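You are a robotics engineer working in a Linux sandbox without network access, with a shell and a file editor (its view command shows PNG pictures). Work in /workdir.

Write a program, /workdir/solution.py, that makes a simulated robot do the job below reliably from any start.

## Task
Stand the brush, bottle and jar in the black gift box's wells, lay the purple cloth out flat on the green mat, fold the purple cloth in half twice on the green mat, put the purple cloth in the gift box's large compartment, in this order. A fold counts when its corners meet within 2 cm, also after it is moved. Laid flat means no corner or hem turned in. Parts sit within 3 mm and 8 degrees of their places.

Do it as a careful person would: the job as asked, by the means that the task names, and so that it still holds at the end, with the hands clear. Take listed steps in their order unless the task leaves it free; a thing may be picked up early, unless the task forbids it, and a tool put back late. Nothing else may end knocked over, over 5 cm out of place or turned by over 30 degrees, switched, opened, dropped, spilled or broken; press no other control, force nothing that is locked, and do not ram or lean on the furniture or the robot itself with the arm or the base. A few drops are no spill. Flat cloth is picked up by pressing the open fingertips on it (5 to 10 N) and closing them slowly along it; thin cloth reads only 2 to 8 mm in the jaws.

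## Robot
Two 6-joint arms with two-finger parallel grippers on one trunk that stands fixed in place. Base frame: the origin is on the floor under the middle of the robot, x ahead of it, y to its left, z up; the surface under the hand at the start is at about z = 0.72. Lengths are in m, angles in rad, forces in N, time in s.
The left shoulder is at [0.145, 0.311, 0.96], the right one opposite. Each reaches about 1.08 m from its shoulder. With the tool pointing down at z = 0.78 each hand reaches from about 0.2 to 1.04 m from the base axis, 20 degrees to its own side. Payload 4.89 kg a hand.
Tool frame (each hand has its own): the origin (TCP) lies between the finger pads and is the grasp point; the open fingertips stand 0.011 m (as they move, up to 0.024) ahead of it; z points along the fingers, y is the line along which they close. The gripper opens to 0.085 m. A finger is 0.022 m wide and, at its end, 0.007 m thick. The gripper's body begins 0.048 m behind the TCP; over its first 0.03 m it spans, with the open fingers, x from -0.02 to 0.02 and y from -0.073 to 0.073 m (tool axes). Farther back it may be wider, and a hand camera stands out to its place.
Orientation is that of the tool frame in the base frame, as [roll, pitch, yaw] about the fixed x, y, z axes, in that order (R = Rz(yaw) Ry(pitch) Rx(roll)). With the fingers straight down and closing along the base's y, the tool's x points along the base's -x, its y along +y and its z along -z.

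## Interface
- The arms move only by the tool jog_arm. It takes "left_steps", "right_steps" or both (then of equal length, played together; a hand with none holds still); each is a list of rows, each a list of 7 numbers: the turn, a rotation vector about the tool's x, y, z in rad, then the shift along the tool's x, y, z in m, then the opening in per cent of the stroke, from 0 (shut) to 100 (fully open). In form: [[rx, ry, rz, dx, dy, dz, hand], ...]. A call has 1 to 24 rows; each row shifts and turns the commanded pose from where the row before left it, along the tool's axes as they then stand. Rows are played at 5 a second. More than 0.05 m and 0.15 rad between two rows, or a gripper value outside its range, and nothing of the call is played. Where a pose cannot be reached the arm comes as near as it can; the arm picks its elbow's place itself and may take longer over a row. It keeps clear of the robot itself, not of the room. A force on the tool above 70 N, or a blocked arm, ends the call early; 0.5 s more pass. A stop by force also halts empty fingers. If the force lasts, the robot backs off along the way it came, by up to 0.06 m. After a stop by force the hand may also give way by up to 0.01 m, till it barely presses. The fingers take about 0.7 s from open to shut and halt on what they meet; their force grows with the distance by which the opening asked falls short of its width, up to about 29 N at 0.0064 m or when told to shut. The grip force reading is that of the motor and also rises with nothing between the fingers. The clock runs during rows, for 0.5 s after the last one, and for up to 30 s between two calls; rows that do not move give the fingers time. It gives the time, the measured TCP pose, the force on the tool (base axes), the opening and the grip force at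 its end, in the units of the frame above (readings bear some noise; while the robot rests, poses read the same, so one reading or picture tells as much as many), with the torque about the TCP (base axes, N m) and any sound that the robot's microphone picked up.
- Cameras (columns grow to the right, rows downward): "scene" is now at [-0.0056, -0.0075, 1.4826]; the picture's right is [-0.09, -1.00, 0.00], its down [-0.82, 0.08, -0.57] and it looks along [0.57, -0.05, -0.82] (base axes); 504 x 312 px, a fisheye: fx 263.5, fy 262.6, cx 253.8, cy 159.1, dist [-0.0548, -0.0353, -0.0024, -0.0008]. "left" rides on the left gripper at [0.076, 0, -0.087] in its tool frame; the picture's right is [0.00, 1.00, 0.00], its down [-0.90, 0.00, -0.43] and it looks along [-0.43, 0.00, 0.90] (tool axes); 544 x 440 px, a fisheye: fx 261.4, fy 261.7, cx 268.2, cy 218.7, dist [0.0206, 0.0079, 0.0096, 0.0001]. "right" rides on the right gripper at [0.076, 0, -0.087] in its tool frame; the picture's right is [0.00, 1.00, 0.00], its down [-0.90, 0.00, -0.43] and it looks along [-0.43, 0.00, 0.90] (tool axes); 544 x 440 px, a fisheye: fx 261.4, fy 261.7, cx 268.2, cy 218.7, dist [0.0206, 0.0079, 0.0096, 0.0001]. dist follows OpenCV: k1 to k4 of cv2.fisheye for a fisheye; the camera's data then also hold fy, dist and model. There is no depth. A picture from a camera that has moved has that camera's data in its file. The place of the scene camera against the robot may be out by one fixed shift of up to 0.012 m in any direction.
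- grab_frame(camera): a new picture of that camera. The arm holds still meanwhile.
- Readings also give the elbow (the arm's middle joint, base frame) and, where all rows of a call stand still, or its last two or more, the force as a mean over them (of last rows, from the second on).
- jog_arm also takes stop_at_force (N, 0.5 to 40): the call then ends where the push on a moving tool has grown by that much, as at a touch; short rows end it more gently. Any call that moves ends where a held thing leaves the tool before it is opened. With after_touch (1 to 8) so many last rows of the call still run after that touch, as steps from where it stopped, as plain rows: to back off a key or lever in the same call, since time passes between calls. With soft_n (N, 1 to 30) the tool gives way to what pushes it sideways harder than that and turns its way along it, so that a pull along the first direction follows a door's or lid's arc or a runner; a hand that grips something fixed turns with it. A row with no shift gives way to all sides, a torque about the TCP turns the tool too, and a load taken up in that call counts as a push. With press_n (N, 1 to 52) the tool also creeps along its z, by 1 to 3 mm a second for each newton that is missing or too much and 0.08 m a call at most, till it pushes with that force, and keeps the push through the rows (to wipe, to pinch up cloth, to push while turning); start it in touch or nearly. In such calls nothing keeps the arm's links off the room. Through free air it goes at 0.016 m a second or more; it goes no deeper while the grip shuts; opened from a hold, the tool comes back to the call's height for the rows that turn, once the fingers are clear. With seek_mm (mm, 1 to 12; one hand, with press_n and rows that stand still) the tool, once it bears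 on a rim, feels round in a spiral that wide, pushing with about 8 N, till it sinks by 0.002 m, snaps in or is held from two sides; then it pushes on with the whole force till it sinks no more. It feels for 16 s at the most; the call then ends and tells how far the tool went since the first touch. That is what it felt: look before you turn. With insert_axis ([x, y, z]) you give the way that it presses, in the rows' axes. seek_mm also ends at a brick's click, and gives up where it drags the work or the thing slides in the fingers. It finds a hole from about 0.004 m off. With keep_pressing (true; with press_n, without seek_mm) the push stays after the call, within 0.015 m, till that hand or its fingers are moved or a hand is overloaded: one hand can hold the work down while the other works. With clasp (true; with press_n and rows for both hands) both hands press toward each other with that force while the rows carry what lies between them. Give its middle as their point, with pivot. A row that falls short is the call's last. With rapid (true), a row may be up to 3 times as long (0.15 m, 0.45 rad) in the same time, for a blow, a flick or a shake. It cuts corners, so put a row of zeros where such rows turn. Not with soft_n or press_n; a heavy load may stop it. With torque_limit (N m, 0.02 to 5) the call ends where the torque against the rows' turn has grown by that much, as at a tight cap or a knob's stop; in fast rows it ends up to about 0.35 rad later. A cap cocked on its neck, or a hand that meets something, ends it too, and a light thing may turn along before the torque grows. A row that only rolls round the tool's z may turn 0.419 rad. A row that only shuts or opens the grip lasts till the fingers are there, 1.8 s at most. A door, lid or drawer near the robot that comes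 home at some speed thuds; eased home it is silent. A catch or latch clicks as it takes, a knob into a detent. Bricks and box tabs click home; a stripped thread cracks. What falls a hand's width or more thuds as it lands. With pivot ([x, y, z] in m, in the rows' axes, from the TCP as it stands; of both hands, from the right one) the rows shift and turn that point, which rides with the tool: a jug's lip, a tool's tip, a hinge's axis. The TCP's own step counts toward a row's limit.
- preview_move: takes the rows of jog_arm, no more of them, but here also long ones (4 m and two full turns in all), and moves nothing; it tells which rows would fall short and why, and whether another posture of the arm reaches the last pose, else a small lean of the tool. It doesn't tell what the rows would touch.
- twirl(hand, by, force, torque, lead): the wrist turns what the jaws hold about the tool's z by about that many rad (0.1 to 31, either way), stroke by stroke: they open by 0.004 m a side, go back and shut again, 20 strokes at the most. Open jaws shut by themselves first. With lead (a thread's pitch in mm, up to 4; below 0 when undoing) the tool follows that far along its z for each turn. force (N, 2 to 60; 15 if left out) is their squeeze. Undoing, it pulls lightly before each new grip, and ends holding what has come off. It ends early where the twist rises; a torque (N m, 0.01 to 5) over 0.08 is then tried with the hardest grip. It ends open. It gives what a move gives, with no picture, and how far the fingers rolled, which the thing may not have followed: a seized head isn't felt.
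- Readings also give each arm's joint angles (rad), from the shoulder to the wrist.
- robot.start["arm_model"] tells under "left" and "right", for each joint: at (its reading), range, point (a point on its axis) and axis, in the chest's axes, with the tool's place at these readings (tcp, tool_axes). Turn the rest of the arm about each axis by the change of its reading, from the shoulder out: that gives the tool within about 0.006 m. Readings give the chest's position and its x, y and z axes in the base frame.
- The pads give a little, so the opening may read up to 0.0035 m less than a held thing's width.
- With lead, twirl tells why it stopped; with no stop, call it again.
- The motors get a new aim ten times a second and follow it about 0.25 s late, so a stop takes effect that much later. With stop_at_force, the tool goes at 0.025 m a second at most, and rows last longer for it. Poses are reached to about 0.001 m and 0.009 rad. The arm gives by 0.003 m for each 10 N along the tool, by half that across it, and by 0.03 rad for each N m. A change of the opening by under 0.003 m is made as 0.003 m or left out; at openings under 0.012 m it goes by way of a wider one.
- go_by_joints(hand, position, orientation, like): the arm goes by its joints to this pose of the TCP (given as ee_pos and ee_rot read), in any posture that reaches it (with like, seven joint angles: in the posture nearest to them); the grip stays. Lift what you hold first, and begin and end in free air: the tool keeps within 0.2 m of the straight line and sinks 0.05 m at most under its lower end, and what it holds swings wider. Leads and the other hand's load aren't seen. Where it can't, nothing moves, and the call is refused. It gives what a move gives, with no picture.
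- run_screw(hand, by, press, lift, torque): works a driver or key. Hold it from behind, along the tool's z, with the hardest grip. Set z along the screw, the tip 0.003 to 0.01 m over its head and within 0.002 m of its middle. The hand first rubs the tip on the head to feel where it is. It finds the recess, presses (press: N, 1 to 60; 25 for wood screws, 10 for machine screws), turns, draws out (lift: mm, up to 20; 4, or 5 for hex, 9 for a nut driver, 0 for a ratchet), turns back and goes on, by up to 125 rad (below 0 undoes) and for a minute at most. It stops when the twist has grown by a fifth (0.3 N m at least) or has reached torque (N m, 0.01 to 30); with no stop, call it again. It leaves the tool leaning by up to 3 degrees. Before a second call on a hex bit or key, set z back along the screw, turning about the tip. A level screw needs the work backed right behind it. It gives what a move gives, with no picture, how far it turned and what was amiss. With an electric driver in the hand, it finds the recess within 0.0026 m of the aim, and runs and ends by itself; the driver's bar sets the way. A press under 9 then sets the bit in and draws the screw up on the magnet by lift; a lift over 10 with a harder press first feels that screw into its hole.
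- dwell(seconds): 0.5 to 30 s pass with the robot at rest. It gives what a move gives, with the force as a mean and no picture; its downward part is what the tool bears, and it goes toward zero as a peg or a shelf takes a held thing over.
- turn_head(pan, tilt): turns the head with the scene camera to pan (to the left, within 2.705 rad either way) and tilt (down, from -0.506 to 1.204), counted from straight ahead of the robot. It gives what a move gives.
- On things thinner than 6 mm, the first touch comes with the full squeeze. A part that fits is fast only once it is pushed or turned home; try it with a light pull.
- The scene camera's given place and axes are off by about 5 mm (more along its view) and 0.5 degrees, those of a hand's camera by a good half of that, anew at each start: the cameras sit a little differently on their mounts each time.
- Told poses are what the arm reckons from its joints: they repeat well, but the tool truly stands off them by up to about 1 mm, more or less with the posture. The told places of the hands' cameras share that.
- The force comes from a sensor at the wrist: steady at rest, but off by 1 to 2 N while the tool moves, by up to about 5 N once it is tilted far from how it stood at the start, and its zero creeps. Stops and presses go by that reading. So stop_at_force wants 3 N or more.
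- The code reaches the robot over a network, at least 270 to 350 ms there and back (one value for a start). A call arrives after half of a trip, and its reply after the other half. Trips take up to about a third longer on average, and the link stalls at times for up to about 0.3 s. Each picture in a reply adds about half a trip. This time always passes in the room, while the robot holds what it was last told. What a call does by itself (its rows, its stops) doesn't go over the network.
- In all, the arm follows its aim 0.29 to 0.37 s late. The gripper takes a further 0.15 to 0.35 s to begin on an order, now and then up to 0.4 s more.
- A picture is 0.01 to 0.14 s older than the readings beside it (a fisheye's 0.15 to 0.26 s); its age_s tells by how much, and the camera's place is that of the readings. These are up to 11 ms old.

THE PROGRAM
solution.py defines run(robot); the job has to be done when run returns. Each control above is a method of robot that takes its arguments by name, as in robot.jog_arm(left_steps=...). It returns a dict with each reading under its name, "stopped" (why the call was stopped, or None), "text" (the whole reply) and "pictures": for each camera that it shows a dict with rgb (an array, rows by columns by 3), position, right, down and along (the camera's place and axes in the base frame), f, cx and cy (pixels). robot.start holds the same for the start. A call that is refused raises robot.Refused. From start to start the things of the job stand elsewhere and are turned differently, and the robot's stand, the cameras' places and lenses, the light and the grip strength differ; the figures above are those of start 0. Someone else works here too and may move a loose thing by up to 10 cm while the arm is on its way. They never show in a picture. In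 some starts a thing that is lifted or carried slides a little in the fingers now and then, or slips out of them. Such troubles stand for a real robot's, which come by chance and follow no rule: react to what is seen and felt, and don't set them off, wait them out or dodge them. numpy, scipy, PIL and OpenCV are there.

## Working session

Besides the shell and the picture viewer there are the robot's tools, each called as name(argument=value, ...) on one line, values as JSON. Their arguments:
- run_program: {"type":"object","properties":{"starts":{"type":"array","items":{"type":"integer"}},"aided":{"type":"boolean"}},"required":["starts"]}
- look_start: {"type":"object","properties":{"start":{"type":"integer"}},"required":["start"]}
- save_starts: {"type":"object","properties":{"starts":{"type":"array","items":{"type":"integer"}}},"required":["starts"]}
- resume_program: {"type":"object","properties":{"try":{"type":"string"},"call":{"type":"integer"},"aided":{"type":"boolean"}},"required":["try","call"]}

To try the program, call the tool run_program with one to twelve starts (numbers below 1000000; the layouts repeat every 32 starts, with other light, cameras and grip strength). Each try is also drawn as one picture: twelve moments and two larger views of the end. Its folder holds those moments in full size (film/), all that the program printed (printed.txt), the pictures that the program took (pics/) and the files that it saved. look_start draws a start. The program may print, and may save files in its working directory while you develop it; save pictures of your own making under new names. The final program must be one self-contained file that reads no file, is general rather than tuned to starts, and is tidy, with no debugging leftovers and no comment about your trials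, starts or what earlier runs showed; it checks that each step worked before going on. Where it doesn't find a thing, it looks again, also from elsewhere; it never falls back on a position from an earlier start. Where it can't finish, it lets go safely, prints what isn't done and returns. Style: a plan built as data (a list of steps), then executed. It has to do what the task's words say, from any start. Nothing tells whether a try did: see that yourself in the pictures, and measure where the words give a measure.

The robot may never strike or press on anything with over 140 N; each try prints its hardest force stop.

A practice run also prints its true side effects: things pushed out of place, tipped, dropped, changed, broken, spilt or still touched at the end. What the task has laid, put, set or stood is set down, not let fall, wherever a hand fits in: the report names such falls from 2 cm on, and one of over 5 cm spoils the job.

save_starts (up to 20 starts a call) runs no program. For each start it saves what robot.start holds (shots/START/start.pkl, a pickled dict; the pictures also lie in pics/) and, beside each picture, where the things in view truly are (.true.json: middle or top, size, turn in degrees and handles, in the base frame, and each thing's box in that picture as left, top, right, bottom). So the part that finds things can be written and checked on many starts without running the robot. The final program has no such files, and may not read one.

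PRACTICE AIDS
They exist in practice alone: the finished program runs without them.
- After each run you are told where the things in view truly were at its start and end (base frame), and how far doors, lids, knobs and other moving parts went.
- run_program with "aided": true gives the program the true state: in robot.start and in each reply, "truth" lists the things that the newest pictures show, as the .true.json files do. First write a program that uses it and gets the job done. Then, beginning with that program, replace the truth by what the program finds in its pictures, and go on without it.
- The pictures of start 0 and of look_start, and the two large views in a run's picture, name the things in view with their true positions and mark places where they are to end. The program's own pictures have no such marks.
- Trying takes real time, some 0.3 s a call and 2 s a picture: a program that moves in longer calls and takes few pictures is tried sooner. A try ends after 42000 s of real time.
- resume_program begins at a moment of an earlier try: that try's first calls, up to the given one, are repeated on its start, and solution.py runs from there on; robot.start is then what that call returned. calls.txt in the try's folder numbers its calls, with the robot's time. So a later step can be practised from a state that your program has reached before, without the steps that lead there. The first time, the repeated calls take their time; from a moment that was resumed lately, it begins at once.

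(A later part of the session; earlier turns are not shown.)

run_program(starts=[200,201,202,203,204,205,206,207,208,209,210,211], aided=false)

```text
start 200: the program ran to its end; ended at 1070 s after 404 calls; force stops 0; side effects: none; picture: runs/030_start200/film.png
truly, at the start (base frame, m): black gift box middle [0.733, 0.214, 0.743], turned 86.0 degrees; velvet brush middle [0.896, 0.095, 0.743], turned -147.0 degrees; cleaner bottle middle [0.894, 0.18, 0.766], turned -3.0 degrees; stylus gel jar middle [0.899, 0.253, 0.74], turned -101.0 degrees; purple cloth middle [0.455, -0.531, 0.737], its own corners [[0.56, -0.538, 0.766], [0.45, -0.533, 0.721], [0.385, -0.631, 0.721], [0.499, -0.439, 0.721]], 24% lying open; green mat top [0.76, -0.21, 0.72], turned 90.0 degrees; gift box's large compartment top [0.73, 0.169, 0.732], turned 86.0 degrees; orange t-shirt middle [0.459, 0.402, 0.752], its own corners (two of the hem, then the upper outer ends) [[0.455, 0.481, 0.721], [0.463, 0.409, 0.721], [0.361, 0.353, 0.721], [0.536, 0.457, 0.721]], the middle of its top edge [0.437, 0.318, 0.725], 20% lying open; care set board middle [0.788, 0.21, 0.724], turned 86.0 degrees
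truly, at the end (base frame, m): black gift box middle [0.731, 0.216, 0.743], turned 85.0 degrees; velvet brush middle [0.706, 0.313, 0.751], turned -94.0 degrees; cleaner bottle middle [0.797, 0.285, 0.774], turned 0.0 degrees; stylus gel jar middle [0.802, 0.331, 0.748], turned -17.0 degrees; purple cloth middle [0.731, 0.174, 0.738], its own corners [[0.809, 0.106, 0.74], [0.81, 0.114, 0.735], [0.772, 0.086, 0.738], [0.781, 0.109, 0.75]], 28% lying open; green mat top [0.76, -0.21, 0.72], turned 90.0 degrees; gift box's large compartment top [0.728, 0.171, 0.732], turned 85.0 degrees; paperback book middle [0.528, 0.68, 0.93], turned 90.0 degrees; paperback book middle [0.533, 0.682, 0.906], turned 94.0 degrees; paperback book middle [0.528, 0.677, 0.879], turned 91.0 degrees; paperback book middle [0.528, 0.678, 0.852], turned 91.0 degrees; orange t-shirt middle [0.459, 0.402, 0.752], its own corners (two of the hem, then the upper outer ends) [[0.455, 0.481, 0.721], [0.463, 0.409, 0.721], [0.361, 0.353, 0.721], [0.536, 0.457, 0.721]], the middle of its top edge [0.437, 0.318, 0.725], 20% lying open
   10 s  find the green mat and the gift box: done
   89 s  calibrate the hands' cameras: done
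  235 s  stand the brush in its well: done
  308 s  stand the bottle in its well: done
  383 s  stand the jar in its well: done
  694 s  lay the purple cloth out flat on the green mat: done
  781 s  fold the purple cloth in half: done
  825 s  fold the purple cloth in half again: the fingers missed the purple cloth
  896 s  fold the purple cloth in half again: done
  982 s  even up the layers of the purple cloth: done
 1049 s  put the purple cloth in the large compartment: done
 1063 s  see that the parts still stand in their wells: done
 1070 s  The job is done.

start 201: the program ran to its end; ended at 1776 s after 661 calls; force stops 0; side effects: none; picture: runs/030_start201/film.png
truly, at the start (base frame, m): black gift box middle [0.562, -0.319, 0.743], turned 156.0 degrees; velvet brush middle [0.337, -0.239, 0.743], turned -16.0 degrees; cleaner bottle middle [0.335, -0.392, 0.766], turned -95.0 degrees; stylus gel jar middle [0.328, -0.471, 0.74], turned -95.0 degrees; purple cloth middle [0.701, 0.307, 0.743], its own corners [[0.605, 0.271, 0.721], [0.706, 0.296, 0.721], [0.753, 0.391, 0.725], [0.719, 0.233, 0.721]], 18% lying open; green mat top [0.44, 0.01, 0.72], turned -90.0 degrees; gift box's large compartment top [0.603, -0.337, 0.732], turned 156.0 degrees; care set board middle [0.456, -0.357, 0.724], turned -95.0 degrees
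truly, at the end (base frame, m): black gift box middle [0.558, -0.324, 0.743], turned 153.0 degrees; velvet brush middle [0.458, -0.31, 0.751], turned -27.0 degrees; cleaner bottle middle [0.519, -0.236, 0.774], turned -55.0 degrees; stylus gel jar middle [0.478, -0.216, 0.748], turned 100.0 degrees; purple cloth middle [0.606, -0.345, 0.737], its own corners [[0.701, -0.317, 0.748], [0.698, -0.323, 0.735], [0.699, -0.314, 0.733], [0.693, -0.317, 0.746]], 26% lying open; green mat top [0.44, 0.01, 0.72], turned -90.0 degrees; gift box's large compartment top [0.598, -0.344, 0.732], turned 153.0 degrees
truly, parts that move: white carton back bottom flap turns from 90 (shut) to 0 (open) degrees: 0 at the start, 0 to 0 on the way, 0 at the end; white carton left bottom flap turns from 90 (shut) to 0 (open) degrees: 0 at the start, 0 to 0 on the way, 0 at the end
   10 s  find the green mat and the gift box: done
   87 s  calibrate the hands' cameras: done
  196 s  stand the brush in its well: done
  318 s  stand the bottle in its well: done
  395 s  stand the jar in its well: done
  522 s  it slipped from the fingers
  943 s  lay the purple cloth out flat on the green mat: done
 1020 s  fold the purple cloth in half: done
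 1080 s  fold the purple cloth in half again: the corners of the purple cloth do not meet
 1308 s  the purple cloth slipped from the fingers
 1507 s  lay the purple cloth out flat on the green mat: done
 1584 s  fold the purple cloth in half: done
 1651 s  fold the purple cloth in half again: done
 1694 s  even up the layers of the purple cloth: done
 1755 s  put the purple cloth in the large compartment: done
 1768 s  see that the parts still stand in their wells: done
 1776 s  The job is done.

start 202: the program ran to its end; ended at 1210 s after 461 calls; force stops 0; side effects: none; picture: runs/030_start202/film.png
truly, at the start (base frame, m): black gift box middle [0.69, 0.172, 0.743], turned -87.0 degrees; velvet brush middle [0.903, 0.105, 0.743], turned -180.0 degrees; cleaner bottle middle [0.899, -0.031, 0.736], turned -2.0 degrees; stylus gel jar middle [0.859, 0.244, 0.74], turned 88.0 degrees; purple cloth middle [0.564, -0.538, 0.742], its own corners [[0.654, -0.496, 0.721], [0.551, -0.524, 0.721], [0.49, -0.629, 0.721], [0.544, -0.448, 0.725]], 19% lying open; green mat top [0.76, -0.21, 0.72], turned 90.0 degrees; gift box's large compartment top [0.688, 0.217, 0.732], turned -87.0 degrees; orange t-shirt middle [0.459, 0.402, 0.752], its own corners (two of the hem, then the upper outer ends) [[0.455, 0.481, 0.721], [0.463, 0.409, 0.721], [0.361, 0.353, 0.721], [0.536, 0.457, 0.721]], the middle of its top edge [0.437, 0.318, 0.725], 20% lying open; care set board middle [0.785, 0.18, 0.724], turned 90.0 degrees
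truly, at the end (base frame, m): black gift box middle [0.691, 0.174, 0.743], turned -87.0 degrees; velvet brush middle [0.729, 0.081, 0.751], turned -87.0 degrees; cleaner bottle middle [0.634, 0.098, 0.774], turned 81.0 degrees; stylus gel jar middle [0.636, 0.052, 0.748], turned 2.0 degrees; purple cloth middle [0.708, 0.221, 0.736], its own corners [[0.78, 0.159, 0.75], [0.784, 0.156, 0.735], [0.783, 0.156, 0.734], [0.78, 0.159, 0.733]], 26% lying open; green mat top [0.76, -0.21, 0.72], turned 90.0 degrees; gift box's large compartment top [0.689, 0.219, 0.732], turned -87.0 degrees; paperback book middle [0.528, 0.68, 0.93], turned 90.0 degrees; paperback book middle [0.533, 0.682, 0.906], turned 94.0 degrees; paperback book middle [0.528, 0.677, 0.879], turned 91.0 degrees; paperback book middle [0.528, 0.678, 0.852], turned 91.0 degrees; orange t-shirt middle [0.459, 0.402, 0.752], its own corners (two of the hem, then the upper outer ends) [[0.455, 0.481, 0.721], [0.463, 0.409, 0.721], [0.361, 0.353, 0.721], [0.536, 0.457, 0.721]], the middle of its top edge [0.437, 0.318, 0.725], 20% lying open
   10 s  find the green mat and the gift box: done
   89 s  calibrate the hands' cameras: done
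  190 s  stand the brush in its well: done
  368 s  stand the bottle in its well: it slipped from the fingers
  487 s  stand the bottle in its well: done
  565 s  stand the jar in its well: done
  932 s  lay the purple cloth out flat on the green mat: done
 1014 s  fold the purple cloth in half: done
 1086 s  fold the purple cloth in half again: done
 1128 s  even up the layers of the purple cloth: done
 1188 s  put the purple cloth in the large compartment: done
 1201 s  see that the parts still stand in their wells: done
 1210 s  The job is done.

start 203: the program ran to its end; ended at 1093 s after 413 calls; force stops 0; side effects: none; picture: runs/030_start203/film.png
truly, at the start (base frame, m): black gift box middle [0.755, 0.155, 0.743], turned -110.0 degrees; velvet brush middle [0.935, 0.031, 0.743], turned 22.0 degrees; cleaner bottle middle [0.922, 0.14, 0.766], turned 69.0 degrees; stylus gel jar middle [0.95, 0.212, 0.74], turned 85.0 degrees; purple cloth middle [0.585, -0.658, 0.743], its own corners [[0.685, -0.625, 0.721], [0.587, -0.652, 0.721], [0.546, -0.729, 0.734], [0.57, -0.58, 0.721]], 21% lying open; green mat top [0.81, -0.31, 0.72], turned 90.0 degrees; gift box's large compartment top [0.771, 0.197, 0.732], turned -110.0 degrees; paperback book middle [0.578, 0.58, 0.93], turned 90.0 degrees; paperback book middle [0.583, 0.582, 0.906], turned 94.0 degrees; paperback book middle [0.578, 0.577, 0.879], turned 91.0 degrees; paperback book middle [0.578, 0.578, 0.852], turned 91.0 degrees; orange t-shirt middle [0.509, 0.302, 0.752], its own corners (two of the hem, then the upper outer ends) [[0.505, 0.381, 0.721], [0.513, 0.309, 0.721], [0.411, 0.253, 0.721], [0.586, 0.357, 0.721]], the middle of its top edge [0.487, 0.218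, 0.725], 20% lying open
truly, at the end (base frame, m): black gift box middle [0.756, 0.154, 0.743], turned -111.0 degrees; velvet brush middle [0.754, 0.053, 0.751], turned -110.0 degrees; cleaner bottle middle [0.674, 0.105, 0.774], turned 68.0 degrees; stylus gel jar middle [0.657, 0.064, 0.748], turned 151.0 degrees; purple cloth middle [0.775, 0.202, 0.74], its own corners [[0.867, 0.241, 0.752], [0.86, 0.243, 0.733], [0.853, 0.207, 0.745], [0.825, 0.233, 0.733]], 25% lying open; green mat top [0.81, -0.31, 0.72], turned 90.0 degrees; gift box's large compartment top [0.772, 0.196, 0.732], turned -111.0 degrees; paperback book middle [0.578, 0.58, 0.93], turned 90.0 degrees; paperback book middle [0.583, 0.582, 0.906], turned 94.0 degrees; paperback book middle [0.578, 0.577, 0.879], turned 91.0 degrees; paperback book middle [0.578, 0.578, 0.852], turned 91.0 degrees; orange t-shirt middle [0.509, 0.302, 0.752], its own corners (two of the hem, then the upper outer ends) [[0.505, 0.381, 0.721], [0.513, 0.309, 0.721], [0.411, 0.253, 0.721], [0.586, 0.357, 0.721]], the middle of its top edge [0.487, 0.218, 0.725], 20% lying open
   10 s  find the green mat and the gift box: done
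   89 s  calibrate the hands' cameras: done
  211 s  stand the brush in its well: done
  286 s  stand the bottle in its well: done
  331 s  stand the jar in its well: the fingers missed the jar
  421 s  stand the jar in its well: done
  798 s  lay the purple cloth out flat on the green mat: done
  882 s  fold the purple cloth in half: done
  961 s  fold the purple cloth in half again: done
 1006 s  even up the layers of the purple cloth: done
 1072 s  put the purple cloth in the large compartment: done
 1085 s  see that the parts still stand in their wells: done
 1092 s  The job is done.

start 204: the program ran to its end; ended at 928 s after 356 calls; force stops 0; side effects: none; picture: runs/030_start204/film.png
truly, at the start (base frame, m): black gift box middle [0.503, -0.361, 0.743], turned -81.0 degrees; velvet brush middle [0.355, -0.332, 0.743], turned -159.0 degrees; cleaner bottle middle [0.339, -0.432, 0.766], turned -81.0 degrees; stylus gel jar middle [0.383, -0.473, 0.74], turned -109.0 degrees; purple cloth middle [0.71, 0.35, 0.739], its own corners [[0.59, 0.335, 0.721], [0.709, 0.337, 0.721], [0.804, 0.45, 0.726], [0.687, 0.289, 0.721]], 26% lying open; green mat top [0.44, 0.01, 0.72], turned -90.0 degrees; gift box's large compartment top [0.496, -0.317, 0.732], turned -81.0 degrees; care set board middle [0.448, -0.369, 0.724], turned -81.0 degrees; orange t-shirt middle [0.741, -0.602, 0.752], its own corners (two of the hem, then the upper outer ends) [[0.745, -0.681, 0.721], [0.737, -0.609, 0.721], [0.839, -0.553, 0.721], [0.664, -0.657, 0.721]], the middle of its top edge [0.763, -0.518, 0.725], 20% lying open
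truly, at the end (base frame, m): black gift box middle [0.507, -0.364, 0.743], turned -83.0 degrees; velvet brush middle [0.551, -0.455, 0.751], turned -83.0 degrees; cleaner bottle middle [0.456, -0.445, 0.774], turned -78.0 degrees; stylus gel jar middle [0.461, -0.49, 0.748], turned -172.0 degrees; purple cloth middle [0.507, -0.32, 0.737], its own corners [[0.571, -0.244, 0.739], [0.569, -0.252, 0.733], [0.57, -0.244, 0.735], [0.575, -0.246, 0.738]], 26% lying open; green mat top [0.44, 0.01, 0.72], turned -90.0 degrees; gift box's large compartment top [0.502, -0.319, 0.732], turned -83.0 degrees
truly, parts that move: white carton back bottom flap turns from 90 (shut) to 0 (open) degrees: 0 at the start, 0 to 0 on the way, 0 at the end; white carton front bottom flap turns from 90 (shut) to 0 (open) degrees: 0 at the start, 0 to 0 on the way, 0 at the end; white carton left bottom flap turns from 90 (shut) to 0 (open) degrees: 0 at the start, 0 to 0 on the way, 0 at the end
   10 s  find the green mat and the gift box: done
   87 s  calibrate the hands' cameras: done
  181 s  stand the brush in its well: done
  251 s  stand the bottle in its well: done
  340 s  stand the jar in its well: done
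  668 s  lay the purple cloth out flat on the green mat: done
  741 s  fold the purple cloth in half: done
  801 s  fold the purple cloth in half again: done
  843 s  even up the layers of the purple cloth: done
  908 s  put the purple cloth in the large compartment: done
  922 s  see that the parts still stand in their wells: done
  928 s  The job is done.

start 205: the program ran to its end; ended at 1192 s after 468 calls; force stops 0; side effects: none; picture: runs/030_start205/film.png
truly, at the start (base frame, m): black gift box middle [0.537, -0.314, 0.743], turned 160.0 degrees; velvet brush middle [0.337, -0.295, 0.743], turned -2.0 degrees; cleaner bottle middle [0.332, -0.415, 0.766], turned -92.0 degrees; stylus gel jar middle [0.367, -0.489, 0.74], turned -63.0 degrees; purple cloth middle [0.73, 0.31, 0.741], its own corners [[0.623, 0.308, 0.726], [0.736, 0.311, 0.721], [0.825, 0.399, 0.724], [0.692, 0.253, 0.721]], 19% lying open; green mat top [0.44, 0.01, 0.72], turned -90.0 degrees; gift box's large compartment top [0.579, -0.329, 0.732], turned 160.0 degrees; care set board middle [0.452, -0.374, 0.724], turned -92.0 degrees
truly, at the end (base frame, m): black gift box middle [0.53, -0.32, 0.743], turned 156.0 degrees; velvet brush middle [0.429, -0.312, 0.751], turned 156.0 degrees; cleaner bottle middle [0.486, -0.235, 0.774], turned -74.0 degrees; stylus gel jar middle [0.444, -0.216, 0.748], turned -43.0 degrees; purple cloth middle [0.577, -0.34, 0.737], its own corners [[0.673, -0.308, 0.737], [0.666, -0.314, 0.745], [0.666, -0.302, 0.733], [0.671, -0.316, 0.738]], 27% lying open; green mat top [0.44, 0.01, 0.72], turned -90.0 degrees; gift box's large compartment top [0.571, -0.338, 0.732], turned 156.0 degrees
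truly, parts that move: white carton back bottom flap turns from 90 (shut) to 0 (open) degrees: 0 at the start, 0 to 0 on the way, 0 at the end; white carton front bottom flap turns from 90 (shut) to 0 (open) degrees: 0 at the start, 0 to 0 on the way, 0 at the end; white carton left bottom flap turns from 90 (shut) to 0 (open) degrees: 0 at the start, 0 to 0 on the way, 0 at the end
   10 s  find the green mat and the gift box: done
   87 s  calibrate the hands' cameras: done
  152 s  stand the brush in its well: it slipped from the fingers
  266 s  stand the brush in its well: done
  358 s  stand the bottle in its well: done
  459 s  stand the jar in its well: done
  943 s  lay the purple cloth out flat on the green mat: done
 1007 s  fold the purple cloth in half: done
 1068 s  fold the purple cloth in half again: done
 1112 s  even up the layers of the purple cloth: done
 1171 s  put the purple cloth in the large compartment: done
 1184 s  see that the parts still stand in their wells: done
 1192 s  The job is done.

start 206: the program ran to its end; ended at 1770 s after 665 calls; force stops 0; side effects: none; picture: runs/030_start206/film.png
truly, at the start (base frame, m): black gift box middle [0.574, -0.353, 0.743], turned -175.0 degrees; velvet brush middle [0.323, -0.197, 0.741], turned -50.0 degrees; cleaner bottle middle [0.349, -0.296, 0.766], turned 68.0 degrees; stylus gel jar middle [0.374, -0.445, 0.74], turned 74.0 degrees; purple cloth middle [0.662, 0.319, 0.74], its own corners [[0.547, 0.291, 0.721], [0.669, 0.296, 0.721], [0.74, 0.419, 0.721], [0.655, 0.259, 0.723]], 20% lying open; green mat top [0.44, 0.01, 0.72], turned -90.0 degrees; gift box's large compartment top [0.618, -0.349, 0.732], turned -175.0 degrees; care set board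 middle [0.446, -0.363, 0.724], turned -87.0 degrees; orange t-shirt middle [0.741, -0.602, 0.752], its own corners (two of the hem, then the upper outer ends) [[0.745, -0.681, 0.721], [0.737, -0.609, 0.721], [0.839, -0.553, 0.721], [0.664, -0.657, 0.721]], the middle of its top edge [0.763, -0.518, 0.725], 20% lying open
truly, at the end (base frame, m): black gift box middle [0.574, -0.353, 0.743], turned -175.0 degrees; velvet brush middle [0.484, -0.397, 0.751], turned -175.0 degrees; cleaner bottle middle [0.495, -0.301, 0.774], turned 71.0 degrees; stylus gel jar middle [0.449, -0.305, 0.748], turned 102.0 degrees; purple cloth middle [0.624, -0.347, 0.737], its own corners [[0.691, -0.274, 0.743], [0.679, -0.277, 0.746], [0.673, -0.271, 0.742], [0.69, -0.284, 0.743]], 26% lying open; green mat top [0.44, 0.01, 0.72], turned -90.0 degrees; gift box's large compartment top [0.619, -0.349, 0.732], turned -175.0 degrees
truly, parts that move: white carton back bottom flap turns from 90 (shut) to 0 (open) degrees: 0 at the start, 0 to 0 on the way, 0 at the end; white carton front bottom flap turns from 90 (shut) to 0 (open) degrees: 0 at the start, 0 to 0 on the way, 0 at the end; white carton left bottom flap turns from 90 (shut) to 0 (open) degrees: 0 at the start, 0 to 0 on the way, 0 at the end
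   10 s  find the green mat and the gift box: done
   87 s  calibrate the hands' cameras: done
  188 s  stand the brush in its well: done
  260 s  stand the bottle in its well: done
  338 s  stand the jar in its well: done
  927 s  lay the purple cloth out flat on the green mat: done
  996 s  fold the purple cloth in half: done
 1066 s  fold the purple cloth in half again: the corners of the purple cloth do not meet
 1502 s  lay the purple cloth out flat on the green mat: done
 1578 s  fold the purple cloth in half: done
 1640 s  fold the purple cloth in half again: done
 1682 s  even up the layers of the purple cloth: done
 1749 s  put the purple cloth in the large compartment: done
 1762 s  see that the parts still stand in their wells: done
 1769 s  The job is done.

start 207: the program ran to its end; ended at 1343 s after 512 calls; force stops 0; side effects: none; picture: runs/030_start207/film.png
truly, at the start (base frame, m): black gift box middle [0.729, 0.055, 0.743], turned 88.0 degrees; velvet brush middle [0.909, -0.053, 0.741], turned 169.0 degrees; cleaner bottle middle [0.89, 0.141, 0.766], turned 42.0 degrees; stylus gel jar middle [0.876, 0.231, 0.74], turned -98.0 degrees; purple cloth middle [0.513, -0.585, 0.741], its own corners [[0.608, -0.535, 0.721], [0.518, -0.57, 0.721], [0.458, -0.697, 0.721], [0.519, -0.522, 0.721]], 21% lying open; green mat top [0.81, -0.26, 0.72], turned 90.0 degrees; gift box's large compartment top [0.727, 0.011, 0.732], turned 88.0 degrees; paperback book middle [0.578, 0.63, 0.93], turned 90.0 degrees; orange t-shirt middle [0.509, 0.352, 0.752], its own corners (two of the hem, then the upper outer ends) [[0.505, 0.431, 0.721], [0.513, 0.359, 0.721], [0.411, 0.303, 0.721], [0.586, 0.407, 0.721]], the middle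 of its top edge [0.487, 0.268, 0.725], 20% lying open
truly, at the end (base frame, m): black gift box middle [0.737, 0.085, 0.743], turned 84.0 degrees; velvet brush middle [0.713, 0.182, 0.751], turned 84.0 degrees; cleaner bottle middle [0.804, 0.152, 0.774], turned 36.0 degrees; stylus gel jar middle [0.808, 0.199, 0.748], turned 174.0 degrees; purple cloth middle [0.746, 0.012, 0.737], its own corners [[0.818, -0.055, 0.735], [0.817, -0.051, 0.735], [0.809, -0.062, 0.734], [0.809, -0.059, 0.745]], 26% lying open; green mat top [0.81, -0.26, 0.72], turned 90.0 degrees; gift box's large compartment top [0.733, 0.04, 0.732], turned 84.0 degrees; paperback book middle [0.578, 0.63, 0.93], turned 90.0 degrees; paperback book middle [0.583, 0.632, 0.906], turned 94.0 degrees; paperback book middle [0.578, 0.627, 0.879], turned 91.0 degrees; paperback book middle [0.578, 0.628, 0.852], turned 91.0 degrees; orange t-shirt middle [0.509, 0.352, 0.752], its own corners (two of the hem, then the upper outer ends) [[0.505, 0.431, 0.721], [0.513, 0.359, 0.721], [0.411, 0.303, 0.721], [0.586, 0.407, 0.721]], the middle of its top edge [0.487, 0.268, 0.725], 20% lying open
   10 s  find the green mat and the gift box: done
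   89 s  calibrate the hands' cameras: done
  241 s  stand the brush in its well: done
  293 s  stand the bottle in its well: it slipped from the fingers
  384 s  stand the bottle in its well: done
  480 s  stand the jar in its well: done
  618 s  it slipped from the fingers
 1057 s  lay the purple cloth out flat on the green mat: done
 1127 s  fold the purple cloth in half: done
 1201 s  fold the purple cloth in half again: done
 1244 s  even up the layers of the purple cloth: done
 1309 s  put the purple cloth in the large compartment: done
 1335 s  see that the parts still stand in their wells: done
 1343 s  The job is done.

start 208: the program ran to its end; ended at 3075 s after 1205 calls; force stops 0; side effects: none; picture: runs/030_start208/film.png
truly, at the start (base frame, m): black gift box middle [0.723, -0.01, 0.743], turned 82.0 degrees; velvet brush middle [0.87, -0.178, 0.743], turned -118.0 degrees; cleaner bottle middle [0.918, 0.026, 0.766], turned 174.0 degrees; stylus gel jar middle [0.91, 0.099, 0.74], turned 37.0 degrees; purple cloth middle [0.451, -0.755, 0.737], its own corners [[0.579, -0.744, 0.722], [0.472, -0.747, 0.721], [0.356, -0.854, 0.721], [0.448, -0.664, 0.721]], 30% lying open; green mat top [0.76, -0.41, 0.72], turned 90.0 degrees; gift box's large compartment top [0.717, -0.054, 0.732], turned 82.0 degrees; orange t-shirt middle [0.459, 0.202, 0.752], its own corners (two of the hem, then the upper outer ends) [[0.455, 0.281, 0.721], [0.463, 0.209, 0.721], [0.361, 0.153, 0.721], [0.536, 0.257, 0.721]], the middle of its top edge [0.437, 0.118, 0.725], 20% lying open; care set board middle [0.778, -0.018, 0.724], turned 82.0 degrees
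truly, at the end (base frame, m): black gift box middle [0.722, -0.011, 0.743], turned 82.0 degrees; velvet brush middle [0.703, 0.089, 0.751], turned -98.0 degrees; cleaner bottle middle [0.793, 0.054, 0.774], turned 169.0 degrees; stylus gel jar middle [0.799, 0.1, 0.748], turned -90.0 degrees; purple cloth middle [0.481, -0.439, 0.724], its own corners [[0.375, -0.31, 0.721], [0.607, -0.316, 0.721], [0.614, -0.592, 0.733], [0.342, -0.556, 0.721]], 87% lying open; green mat top [0.76, -0.41, 0.72], turned 90.0 degrees; gift box's large compartment top [0.716, -0.055, 0.732], turned 82.0 degrees; paperback book middle [0.528, 0.48, 0.93], turned 90.0 degrees; paperback book middle [0.533, 0.482, 0.906], turned 94.0 degrees; paperback book middle [0.528, 0.477, 0.879], turned 91.0 degrees; paperback book middle [0.528, 0.478, 0.852], turned 91.0 degrees
   11 s  find the green mat and the gift box: done
   93 s  calibrate the hands' cameras: done
  240 s  stand the brush in its well: done
  310 s  stand the bottle in its well: done
  433 s  stand the jar in its well: done
  929 s  lay the purple cloth out flat on the green mat: done
 1026 s  fold the purple cloth in half: done
 1026 s  fold the purple cloth in half again: there is no room to pinch the purple cloth
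 1034 s  fold the purple cloth in half again: there is no room to pinch the purple cloth
 1043 s  fold the purple cloth in half again: there is no room to pinch the purple cloth
 1052 s  fold the purple cloth in half again: there is no room to pinch the purple cloth
 1652 s  lay the purple cloth out flat on the green mat: done
 1711 s  fold the purple cloth in half: the ridge is 2.9 mm thick, and the hems lie [114. 111. 133. 128.] mm from it
 1784 s  lay the purple cloth out flat on the green mat: done
 1846 s  fold the purple cloth in half: the ridge is 2.3 mm thick, and the hems lie [ 95. 101. 130. 126.] mm from it
 1991 s  lay the purple cloth out flat on the green mat: done
 2049 s  fold the purple cloth in half: the ridge is 2.9 mm thick, and the hems lie [116. 108. 128. 130.] mm from it
 2194 s  lay the purple cloth out flat on the green mat: done
 2246 s  fold the purple cloth in half: the ridge is 2.9 mm thick, and the hems lie [116. 113. 131. 126.] mm from it
 2407 s  lay the purple cloth out flat on the green mat: done
 2493 s  fold the purple cloth in half: done
 2493 s  fold the purple cloth in half again: there is no room to pinch the purple cloth
 2502 s  fold the purple cloth in half again: there is no room to pinch the purple cloth
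 2511 s  fold the purple cloth in half again: there is no room to pinch the purple cloth
 2520 s  fold the purple cloth in half again: there is no room to pinch the purple cloth
 2602 s  it slipped from the fingers
 3062 s  the purple cloth slipped from the fingers
 3062 s  lay the purple cloth out flat on the green mat: the purple cloth does not come flat
 3066 s  lay the purple cloth out flat on the green mat: the purple cloth does not come flat
 3066 s  lay the purple cloth out flat on the green mat: the purple cloth does not come flat
 3074 s  Not done: lay the purple cloth out flat on the green mat; fold the purple cloth in half; fold the purple cloth in half again; even up the layers of the purple cloth; put the purple cloth in the large compartment; see that the parts still stand in their wells

start 209: the program ran to its end; ended at 1149 s after 459 calls; force stops 0; side effects: none; picture: runs/030_start209/film.png
truly, at the start (base frame, m): black gift box middle [0.712, 0.087, 0.743], turned 97.0 degrees; velvet brush middle [0.908, 0.014, 0.743], turned -146.0 degrees; cleaner bottle middle [0.864, 0.098, 0.766], turned -128.0 degrees; stylus gel jar middle [0.865, 0.203, 0.74], turned -24.0 degrees; purple cloth middle [0.481, -0.613, 0.738], its own corners [[0.6, -0.593, 0.721], [0.478, -0.585, 0.721], [0.41, -0.723, 0.741], [0.5, -0.533, 0.721]], 27% lying open; green mat top [0.76, -0.26, 0.72], turned 90.0 degrees; gift box's large compartment top [0.717, 0.043, 0.732], turned 97.0 degrees; paperback book middle [0.528, 0.63, 0.93], turned 90.0 degrees; paperback book middle [0.533, 0.632, 0.906], turned 94.0 degrees; paperback book middle [0.528, 0.627, 0.879], turned 91.0 degrees; paperback book middle [0.528, 0.628, 0.852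], turned 91.0 degrees; orange t-shirt middle [0.459, 0.352, 0.752], its own corners (two of the hem, then the upper outer ends) [[0.455, 0.431, 0.721], [0.463, 0.359, 0.721], [0.361, 0.303, 0.721], [0.536, 0.407, 0.721]], the middle of its top edge [0.437, 0.268, 0.725], 20% lying open
truly, at the end (base frame, m): black gift box middle [0.718, 0.114, 0.743], turned 95.0 degrees; velvet brush middle [0.676, 0.205, 0.751], turned -85.0 degrees; cleaner bottle middle [0.772, 0.192, 0.774], turned -127.0 degrees; stylus gel jar middle [0.768, 0.238, 0.748], turned -107.0 degrees; purple cloth middle [0.738, 0.068, 0.736], its own corners [[0.811, 0.003, 0.733], [0.813, 0.012, 0.733], [0.814, 0.005, 0.737], [0.814, 0.008, 0.739]], 26% lying open; green mat top [0.76, -0.26, 0.72], turned 90.0 degrees; gift box's large compartment top [0.722, 0.069, 0.732], turned 95.0 degrees; paperback book middle [0.528, 0.63, 0.93], turned 90.0 degrees; paperback book middle [0.533, 0.632, 0.906], turned 94.0 degrees; paperback book middle [0.528, 0.627, 0.879], turned 91.0 degrees; paperback book middle [0.528, 0.628, 0.852], turned 91.0 degrees; orange t-shirt middle [0.459, 0.352, 0.752], its own corners (two of the hem, then the upper outer ends) [[0.455, 0.431, 0.721], [0.463, 0.359, 0.721], [0.361, 0.303, 0.721], [0.536, 0.407, 0.721]], the middle of its top edge [0.437, 0.268, 0.725], 20% lying open
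   10 s  find the green mat and the gift box: done
   85 s  calibrate the hands' cameras: done
  180 s  stand the brush in its well: done
  252 s  stand the bottle in its well: done
  339 s  stand the jar in its well: done
  871 s  lay the purple cloth out flat on the green mat: done
  951 s  fold the purple cloth in half: done
 1020 s  fold the purple cloth in half again: done
 1063 s  even up the layers of the purple cloth: done
 1128 s  put the purple cloth in the large compartment: done
 1142 s  see that the parts still stand in their wells: done
 1149 s  The job is done.

start 210: the program ran to its end; ended at 1903 s after 708 calls; force stops 0; side effects: none; picture: runs/030_start210/film.png
truly, at the start (base frame, m): black gift box middle [0.522, -0.355, 0.743], turned -106.0 degrees; velvet brush middle [0.369, -0.202, 0.741], turned -16.0 degrees; cleaner bottle middle [0.311, -0.378, 0.766], turned -75.0 degrees; stylus gel jar middle [0.377, -0.499, 0.74], turned -5.0 degrees; purple cloth middle [0.687, 0.319, 0.741], its own corners [[0.58, 0.342, 0.722], [0.698, 0.325, 0.721], [0.783, 0.397, 0.721], [0.638, 0.29, 0.729]], 20% lying open; green mat top [0.44, 0.01, 0.72], turned -90.0 degrees; gift box's large compartment top [0.535, -0.311, 0.732], turned -106.0 degrees; orange t-shirt middle [0.741, -0.602, 0.752], its own corners (two of the hem, then the upper outer ends) [[0.745, -0.681, 0.721], [0.737, -0.609, 0.721], [0.839, -0.553, 0.721], [0.664, -0.657, 0.721]], the middle of its top edge [0.763, -0.518, 0.725], 20% lying open; care set board middle [0.436, -0.403, 0.724], turned -106.0 degrees
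truly, at the end (base frame, m): black gift box middle [0.522, -0.356, 0.743], turned -106.0 degrees; velvet brush middle [0.527, -0.457, 0.751], turned 74.0 degrees; cleaner bottle middle [0.443, -0.41, 0.774], turned -76.0 degrees; stylus gel jar middle [0.43, -0.454, 0.748], turned -37.0 degrees; purple cloth middle [0.542, -0.317, 0.739], its own corners [[0.624, -0.289, 0.733], [0.621, -0.283, 0.733], [0.628, -0.271, 0.741], [0.588, -0.304, 0.733]], 25% lying open; green mat top [0.44, 0.01, 0.72], turned -90.0 degrees; gift box's large compartment top [0.535, -0.313, 0.732], turned -106.0 degrees
truly, parts that move: white carton back bottom flap turns from 90 (shut) to 0 (open) degrees: 0 at the start, 0 to 0 on the way, 0 at the end; white carton front bottom flap turns from 90 (shut) to 0 (open) degrees: 0 at the start, 0 to 0 on the way, 0 at the end; white carton left bottom flap turns from 90 (shut) to 0 (open) degrees: 0 at the start, 0 to 0 on the way, 0 at the end
   10 s  find the green mat and the gift box: done
   87 s  calibrate the hands' cameras: done
  152 s  stand the brush in its well: the fingers missed the brush
  266 s  stand the brush in its well: done
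  338 s  stand the bottle in its well: done
  408 s  stand the jar in its well: done
  456 s  there is no room to pinch the purple cloth
 1190 s  lay the purple cloth out flat on the green mat: done
 1258 s  fold the purple cloth in half: done
 1323 s  fold the purple cloth in half again: the corners of the purple cloth do not meet
 1627 s  lay the purple cloth out flat on the green mat: done
 1702 s  fold the purple cloth in half: done
 1772 s  fold the purple cloth in half again: done
 1815 s  even up the layers of the purple cloth: done
 1882 s  put the purple cloth in the large compartment: done
 1896 s  see that the parts still stand in their wells: done
 1903 s  The job is done.

start 211: the program ran to its end; ended at 3012 s after 1166 calls; force stops 0; side effects: none; picture: runs/030_start211/film.png
truly, at the start (base frame, m): black gift box middle [0.73, -0.039, 0.743], turned 92.0 degrees; velvet brush middle [0.917, -0.118, 0.743], turned -169.0 degrees; cleaner bottle middle [0.937, 0.0, 0.766], turned 154.0 degrees; stylus gel jar middle [0.9, 0.094, 0.74], turned -51.0 degrees; purple cloth middle [0.58, -0.675, 0.74], its own corners [[0.721, -0.648, 0.727], [0.583, -0.673, 0.721], [0.52, -0.789, 0.721], [0.568, -0.591, 0.721]], 29% lying open; green mat top [0.81, -0.36, 0.72], turned 90.0 degrees; gift box's large compartment top [0.731, -0.084, 0.732], turned 92.0 degrees; orange t-shirt middle [0.509, 0.252, 0.752], its own corners (two of the hem, then the upper outer ends) [[0.505, 0.331, 0.721], [0.513, 0.259, 0.721], [0.411, 0.203, 0.721], [0.586, 0.307, 0.721]], the middle of its top edge [0.487, 0.168, 0.725], 20% lying open; care set board middle [0.801, 0.002, 0.724], turned 99.0 degrees
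truly, at the end (base frame, m): black gift box middle [0.735, -0.031, 0.743], turned 91.0 degrees; velvet brush middle [0.699, 0.063, 0.751], turned -89.0 degrees; cleaner bottle middle [0.794, 0.044, 0.774], turned 140.0 degrees; stylus gel jar middle [0.793, 0.09, 0.748], turned -167.0 degrees; purple cloth middle [0.776, -0.358, 0.724], its own corners [[0.62, -0.225, 0.723], [0.674, -0.49, 0.742], [0.911, -0.485, 0.726], [0.886, -0.231, 0.728]], 90% lying open; green mat top [0.81, -0.36, 0.72], turned 90.0 degrees; gift box's large compartment top [0.735, -0.076, 0.732], turned 91.0 degrees; paperback book middle [0.578, 0.53, 0.93], turned 90.0 degrees; paperback book middle [0.583, 0.532, 0.906], turned 94.0 degrees; paperback book middle [0.578, 0.527, 0.879], turned 91.0 degrees; paperback book middle [0.578, 0.528, 0.852], turned 91.0 degrees
   10 s  find the green mat and the gift box: done
   92 s  calibrate the hands' cameras: done
  209 s  stand the brush in its well: done
  280 s  stand the bottle in its well: the bottle has been moved
  400 s  stand the bottle in its well: done
  494 s  stand the jar in its well: done
  725 s  the purple cloth slipped from the fingers
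  767 s  it slipped from the fingers
 1864 s  lay the purple cloth out flat on the green mat: done
 1948 s  fold the purple cloth in half: done
 2027 s  fold the purple cloth in half again: the corners of the purple cloth do not meet
 3004 s  lay the purple cloth out flat on the green mat: the purple cloth does not come flat
 3004 s  lay the purple cloth out flat on the green mat: the purple cloth does not come flat
 3004 s  lay the purple cloth out flat on the green mat: the purple cloth does not come flat
 3012 s  Not done: lay the purple cloth out flat on the green mat; fold the purple cloth in half; fold the purple cloth in half again; even up the layers of the purple cloth; put the purple cloth in the large compartment; see that the parts still stand in their wells
```

```bash
cd /workdir; cat > t/score.py <<'EOF'
import numpy as np, itertools
C={200:[[0.809, 0.106, 0.74], [0.81, 0.114, 0.735], [0.772, 0.086, 0.738], [0.781, 0.109, 0.75]],
201:[[0.701, -0.317, 0.748], [0.698, -0.323, 0.735], [0.699, -0.314, 0.733], [0.693, -0.317, 0.746]],
202:[[0.78, 0.159, 0.75], [0.784, 0.156, 0.735], [0.783, 0.156, 0.734], [0.78, 0.159, 0.733]],
203:[[0.867, 0.241, 0.752], [0.86, 0.243, 0.733], [0.853, 0.207, 0.745], [0.825, 0.233, 0.733]],
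204:[[0.571, -0.244, 0.739], [0.569, -0.252, 0.733], [0.57, -0.244, 0.735], [0.575, -0.246, 0.738]],
205:[[0.673, -0.308, 0.737], [0.666, -0.314, 0.745], [0.666, -0.302, 0.733], [0.671, -0.316, 0.738]],
206:[[0.691, -0.274, 0.743], [0.679, -0.277, 0.746], [0.673, -0.271, 0.742], [0.69, -0.284, 0.743]],
207:[[0.818, -0.055, 0.735], [0.817, -0.051, 0.735], [0.809, -0.062, 0.734], [0.809, -0.059, 0.745]],
209:[[0.811, 0.003, 0.733], [0.813, 0.012, 0.733], [0.814, 0.005, 0.737], [0.814, 0.008, 0.739]],
210:[[0.624, -0.289, 0.733], [0.621, -0.283, 0.733], [0.628, -0.271, 0.741], [0.588, -0.304, 0.733]]}
for s,c in C.items():
    c=np.array(c); print(s, round(1000*max(np.linalg.norm(a-b) for a,b in itertools.combinations(c,2)),1), round(1000*max(np.linalg.norm((a-b)[:2]) for a,b in itertools.combinations(c,2)),1))
EOF
python t/score.py; ls runs/030_start200 runs/030_start200/pics | head -30; ls runs/030_start200/pics | wc -l; du -sh runs; head -20 runs/030_start200/calls.txt
```

```text
200 47.3 47.2
201 15.4 9.1
202 17.0 5.0
203 46.8 42.8
204 10.2 8.5
205 17.0 14.9
206 21.4 21.4
207 15.1 13.6
209 9.2 9.2
210 52.5 51.9
runs/030_start200:
calls.txt
film
film.png
pics
printed.txt
solution.py

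runs/030_start200/pics:
000_left.json
000_left.png
000_right.json
000_right.png
000_scene.json
000_scene.png
004_scene.json
004_scene.png
006_scene.json
006_scene.png
008_scene.json
008_scene.png
012_left.json
012_left.png
015_left.json
015_left.png
018_left.json
018_left.png
020_left.json
020_left.png
023_left.json
218
997M	runs
1 3.5 s jog_arm
2 5.5 s turn_head
3 5.9 s grab_frame
4 8.0 s turn_head
5 8.4 s grab_frame
6 10.2 s turn_head
7 10.6 s grab_frame
8 17.7 s jog_arm
9 19.1 s jog_arm
10 19.4 s grab_frame
11 24.4 s jog_arm
12 24.8 s grab_frame
13 30.2 s jog_arm
14 30.6 s grab_frame
15 33.6 s jog_arm
16 33.9 s grab_frame
17 38.1 s jog_arm
18 38.5 s grab_frame
19 42.9 s jog_arm
20 43.3 s grab_frame
```

```bash
cd /workdir; cat > t/pl.py <<'EOF'
"""list pictures of a try with times: pl.py RUN T0 T1"""
import sys, glob, os, re
def pics(run):
    T={int(l.split()[0]):float(l.split()[1]) for l in open(f'/workdir/runs/{run}/calls.txt') if l[0].isdigit()}
    calls=[l.split() for l in open(f'/workdir/runs/{run}/calls.txt') if l[0].isdigit()]
    grabs=[float(c[1]) for c in calls if c[3]=='grab_frame']
    F=sorted([f for f in glob.glob(f'/workdir/runs/{run}/pics/*.png') if not os.path.basename(f).startswith('000')],key=lambda f:int(os.path.basename(f).split('_')[0]))
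    return [(T.get(int(os.path.basename(f).split('_')[0])-1,-1),f) for f in F]
if __name__=='__main__':
    for t,f in pics(sys.argv[1]):
        if float(sys.argv[2])<=t<=float(sys.argv[3]): print(t,os.path.basename(f),end='; ')
    print()
EOF
python t/pl.py 030_start200 660 1070; python t/pl.py 030_start203 770 1100;  python t/pl.py 030_start210 1600 1900; cat runs/030_start200/pics/012_left.json; cat dev/sheet.py; cat dev/mont.py
```

```text
690.0 271_right.png; 694.0 273_right.png; 697.4 275_right.png; 756.6 293_right.png; 767.5 296_right.png; 775.3 298_right.png; 821.2 313_right.png; 824.7 315_right.png; 831.9 317_right.png; 838.0 319_right.png; 844.8 321_right.png; 847.6 323_right.png; 850.1 325_left.png; 852.0 326_right.png; 876.5 334_left.png; 880.6 335_right.png; 904.6 344_right.png; 908.4 346_right.png; 913.9 348_right.png; 918.9 349_left.png; 956.8 364_right.png; 963.3 366_right.png; 975.3 370_right.png; 975.6 371_left.png; 995.0 378_left.png; 999.6 379_right.png; 1020.8 387_right.png; 1028.4 389_right.png; 1031.6 391_right.png; 1062.7 403_right.png; 
771.9 305_right.png; 775.4 307_right.png; 779.7 309_right.png; 804.7 322_right.png; 808.5 324_right.png; 817.7 326_right.png; 818.6 328_left.png; 820.6 329_right.png; 852.4 337_right.png; 860.9 340_right.png; 869.7 342_right.png; 938.4 358_right.png; 945.6 360_right.png; 953.2 362_right.png; 954.9 364_right.png; 961.1 366_right.png; 968.6 368_right.png; 972.9 371_left.png; 974.9 372_right.png; 999.9 380_left.png; 1000.2 381_right.png; 1020.5 389_right.png; 1024.4 391_right.png; 1030.4 394_right.png; 1034.3 395_left.png; 1055.7 402_left.png; 1061.7 403_right.png; 1080.6 411_right.png; 1085.6 413_right.png; 
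1612.3 610_left.png; 1670.9 631_left.png; 1757.1 656_left.png; 1764.6 658_left.png; 1766.1 660_left.png; 1796.5 671_left.png; 1804.5 673_left.png; 1809.3 675_left.png; 1815.8 678_left.png; 1822.4 680_left.png; 1827.4 682_left.png; 1832.3 684_left.png; 1838.3 685_right.png; 1854.5 692_left.png; 1860.5 693_right.png; 1876.1 699_left.png; 1882.2 701_left.png; 1886.0 703_left.png; 1886.3 704_right.png; 
{"position": [0.7768, -0.0296, 1.0899], "right": [0.6123, -0.7906, -0.0006], "down": [-0.7134, -0.5528, 0.4308], "along": [-0.3409, -0.2634, -0.9024], "f": 261.4, "cx": 268.2, "cy": 218.7, "fy": 261.7, "dist": [0.0206, 0.0079, 0.0096, 0.0001], "model": "fisheye", "age_s": 0.194}
# ---------------------------------------------------------------- seeing the cloth

SIDE = 0.287                 # the cloth's edge

Tip = namedtuple("Tip", "place angle inward")


def purpleness(view):
    red, blue, _ = view.tints()
    return np.minimum(red + blue - 0.36, 2 * np.minimum(red + 0.03, blue - 0.15))


class Outline:
    """The cloth's outline from above, anticlockwise in even steps."""

    STEP = 0.002

    def __init__(self, points, cut_off):
        closed = np.vstack([points, points[:1]])
        run = np.append(0, np.cumsum(np.linalg.norm(np.diff(closed, axis=0), axis=1)))
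        self.points = np.stack([np.interp(np.arange(0, run[-1], self.STEP), run, column) for column in closed.T], 1)
        shape = (self.points * 1000).astype(np.float32)
        if cv2.contourArea(shape, oriented=True) < 0:
            self.points = self.points[::-1]
        moments = cv2.moments(shape)
        self.share = moments["m00"] * 1e-6 / SIDE ** 2
        self.centre = np.array([moments["m10"], moments["m01"]]) / moments["m00"] / 1000
        self.cut_off = cut_off
        self.corners = self._fitted_corners()
        self.sides = np.linalg.norm(np.roll(self.corners, -1, 0) - self.corners, axis=1)
        self.middle = self.corners.mean(0)
        self.outward = np.array([unit(corner - self.middle) for corner in self.corners])
        self.points_out = self.points[(self.points @ self.outward.T).argmax(0)]
        self.gaps = ((self.corners - self.points_out) * self.outward).sum(1)
        self.blunt = np.array([self.bluntness(point, way) for point, way in zip(self.points_out, self.outward)])
        self.faults = np.maximum(self.gaps, self.blunt)

    def bluntness(self, tip, outward):
        """How much wider than a true corner the outline is at a tip, as where the corner is turned in."""
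        near = self.points[np.linalg.norm(self.points - tip, axis=1) < 0.06]
        reach = near @ outward
        return np.ptp(near[reach > reach.max() - 0.003] @ leftward(outward)) - 0.011

    def _fitted_corners(self):
        """Where straight lines through the middle parts of the four sides meet."""
        rough, lines = rectangle_round(self.points), []
        for start, end in zip(rough, np.roll(rough, -1, 0)):
            way, span = unit(end - start), length(end - start)
            along, inward = (self.points - start) @ way, (self.points - start) @ leftward(way)
            on_side = (np.abs(along / span - 0.5) < 0.36) & (inward < 0.03)
            if on_side.sum() < 12:
                return rough
            slope, offset = np.polyfit(along[on_side], inward[on_side], 1)
            normal = leftward(way) - np.clip(slope, -0.3, 0.3) * way
            lines.append((normal, normal @ start + offset))
        return np.array([np.linalg.solve([a[0], b[0]], [a[1], b[1]]) for a, b in zip(lines[-1:] + lines, lines)])

    def halving(self, way):
        """The middles of the two sides that `way` crosses, the second further that way."""
        middles = (self.corners + np.roll(self.corners, 1, 0)) / 2
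        index = np.argmax([unit(each - self.middle) @ way for each in middles])
        return middles[index - 2], middles[index]

    def warp(self):
        """By how much the outline, but for its corners, falls short of the open cloth's: along a hem or by being askew."""
        diagonals = np.linalg.norm(self.corners[:2] - self.corners[2:], axis=1)
        return max(SIDE + 0.005 - self.sides.min(), np.ptp(diagonals) / 2 - 0.008)

    def flaw(self):
        return max(self.faults.max(), self.warp())

    def squarish(self):
        return self.share > 0.9 and self.warp() < 0.025

    def beside(self, tip, toward, distance):
        """The edge so far from a tip toward another place, and the way along it."""
        index = np.linalg.norm(self.points - tip, axis=1).argmin()
        steps = np.array([distance - 0.02, distance, distance + 0.02]) / self.STEP
        before, edge, after = min((self.points[(index + (side * steps).astype(int)) % len(self.points)] for side in (1, -1)),
                                  key=lambda points: length(points[2] - toward))
        return edge, unit(after - before)

    def depth(self, points):
        """How far inside the outline each point lies."""
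        shape = (self.points * 1000).astype(np.float32)
        return np.array([cv2.pointPolygonTest(shape, tuple(point * 1000), True) for point in points]) / 1000

    def bends(self):
        """Every point of the outline, with the angle that it makes there."""
        ahead, behind = (np.arctan2(*(np.roll(self.points, shift, 0) - self.points).T[::-1]) for shift in (-12, 12))
        angles = (behind - ahead) % (2 * np.pi)
        return list(map(Tip, self.points, angles, heading(ahead + angles / 2).T))

    def tips(self, bluntest=2.4):
        """The places where the outline comes to a point."""
        bends = self.bends()
        angles = np.array([bend.angle for bend in bends])
        sharpest = ndimage.minimum_filter1d(angles, 18, mode="wrap")
        return [bends[i] for i in np.flatnonzero((angles == sharpest) & (angles < max(bluntest, angles.min() + 0.01)))]

    def shoulders(self, grip):
        """Where cloth that trails from `grip` stands out most to either side of its tail, the wider side first."""
        rays = self.points - grip
        reach = np.linalg.norm(rays, axis=1)
        spread = (reach > 0.65 * reach.max()) * np.arctan2(rays @ leftward(rays[reach.argmax()]), rays @ rays[reach.argmax()])
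        return [self.bends()[i] for i in sorted((spread.argmax(), spread.argmin()), key=lambda i: -abs(spread[i]))]

    def hems(self):
        """Pairs of tips that may be the two ends of one hem, each with how much speaks against that."""
        found = []
        for first, second in itertools.permutations(self.tips(2.5), 2):
            way, span = unit(second.place - first.place), length(second.place - first.place)
            if not 0.72 * SIDE < span < 1.08 * SIDE or leftward(way) @ (self.centre - first.place) < 0:
                continue
            bulge = np.abs(self.depth(np.linspace(first.place, second.place, 12))).max()
            inward = [unit(leftward(way) + way), unit(leftward(way) - way)]
            skew = sum(abs(wrap(bearing(tip.inward) - bearing(ideal))) + 0.5 * abs(tip.angle - 1.65)
                       for tip, ideal in zip((first, second), inward))
            ends = [Tip(tip.place, tip.angle, unit(tip.inward + ideal)) for tip, ideal in zip((first, second), inward)]
            blunt = sum(np.clip(self.bluntness(end.place, -ideal) - 0.004, 0, 0.02) for end, ideal in zip(ends, inward)) * (self.share > 0.7)
            found.append((skew + 25 * bulge + 30 * max(0.0, 0.96 * SIDE - span) + 60 * blunt, ends))
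        return found


def cloth_outline(views, near, half=0.4, cell=0.0015, z=TABLE + 0.002):
    """The outline that all the views agree on, or None where they show no cloth."""
    chart = Chart(near, half, cell, z)
    score = np.min([np.where(view.shows(chart.points), view.sample(purpleness(view), chart.points), np.inf) for view in views], 0)
    unseen = np.isinf(score)
    mask = ndimage.binary_opening(ndimage.binary_closing((score > 0) & ~unseen, iterations=2))
    for points, area in chart.patches(mask)[:1]:
        if area > 0.003:
            columns, rows = chart.cells(points).round().astype(int).T
            cut_off = ndimage.binary_dilation(unseen, iterations=3, border_value=1)[rows, columns].any()
            return Outline(ndimage.gaussian_filter1d(points, 1.0, axis=0, mode="wrap"), bool(cut_off))
    return None
import sys
from PIL import Image, ImageDraw
import os
def mont(files,out,cols=3,scale=1.0):
    ims=[Image.open(f).convert('RGB') for f in files]
    w=int(max(i.width for i in ims)*scale); h=int(max(i.height for i in ims)*scale)
    rows=(len(ims)+cols-1)//cols
    W=Image.new('RGB',(w*cols,h*rows))
    for k,i in enumerate(ims):
        s=min(w/i.width,h/i.height)
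        i=i.resize((int(i.width*s),int(i.height*s)),Image.LANCZOS)
        ImageDraw.Draw(i).text((2,2),os.path.basename(files[k])[:-4],fill=(255,255,0))
        W.paste(i,((k%cols)*w,(k//cols)*h))
    W.save(out)
if __name__=='__main__':
    mont(sys.argv[3:],'/workdir/v/a.png',int(sys.argv[1]),float(sys.argv[2]))
```

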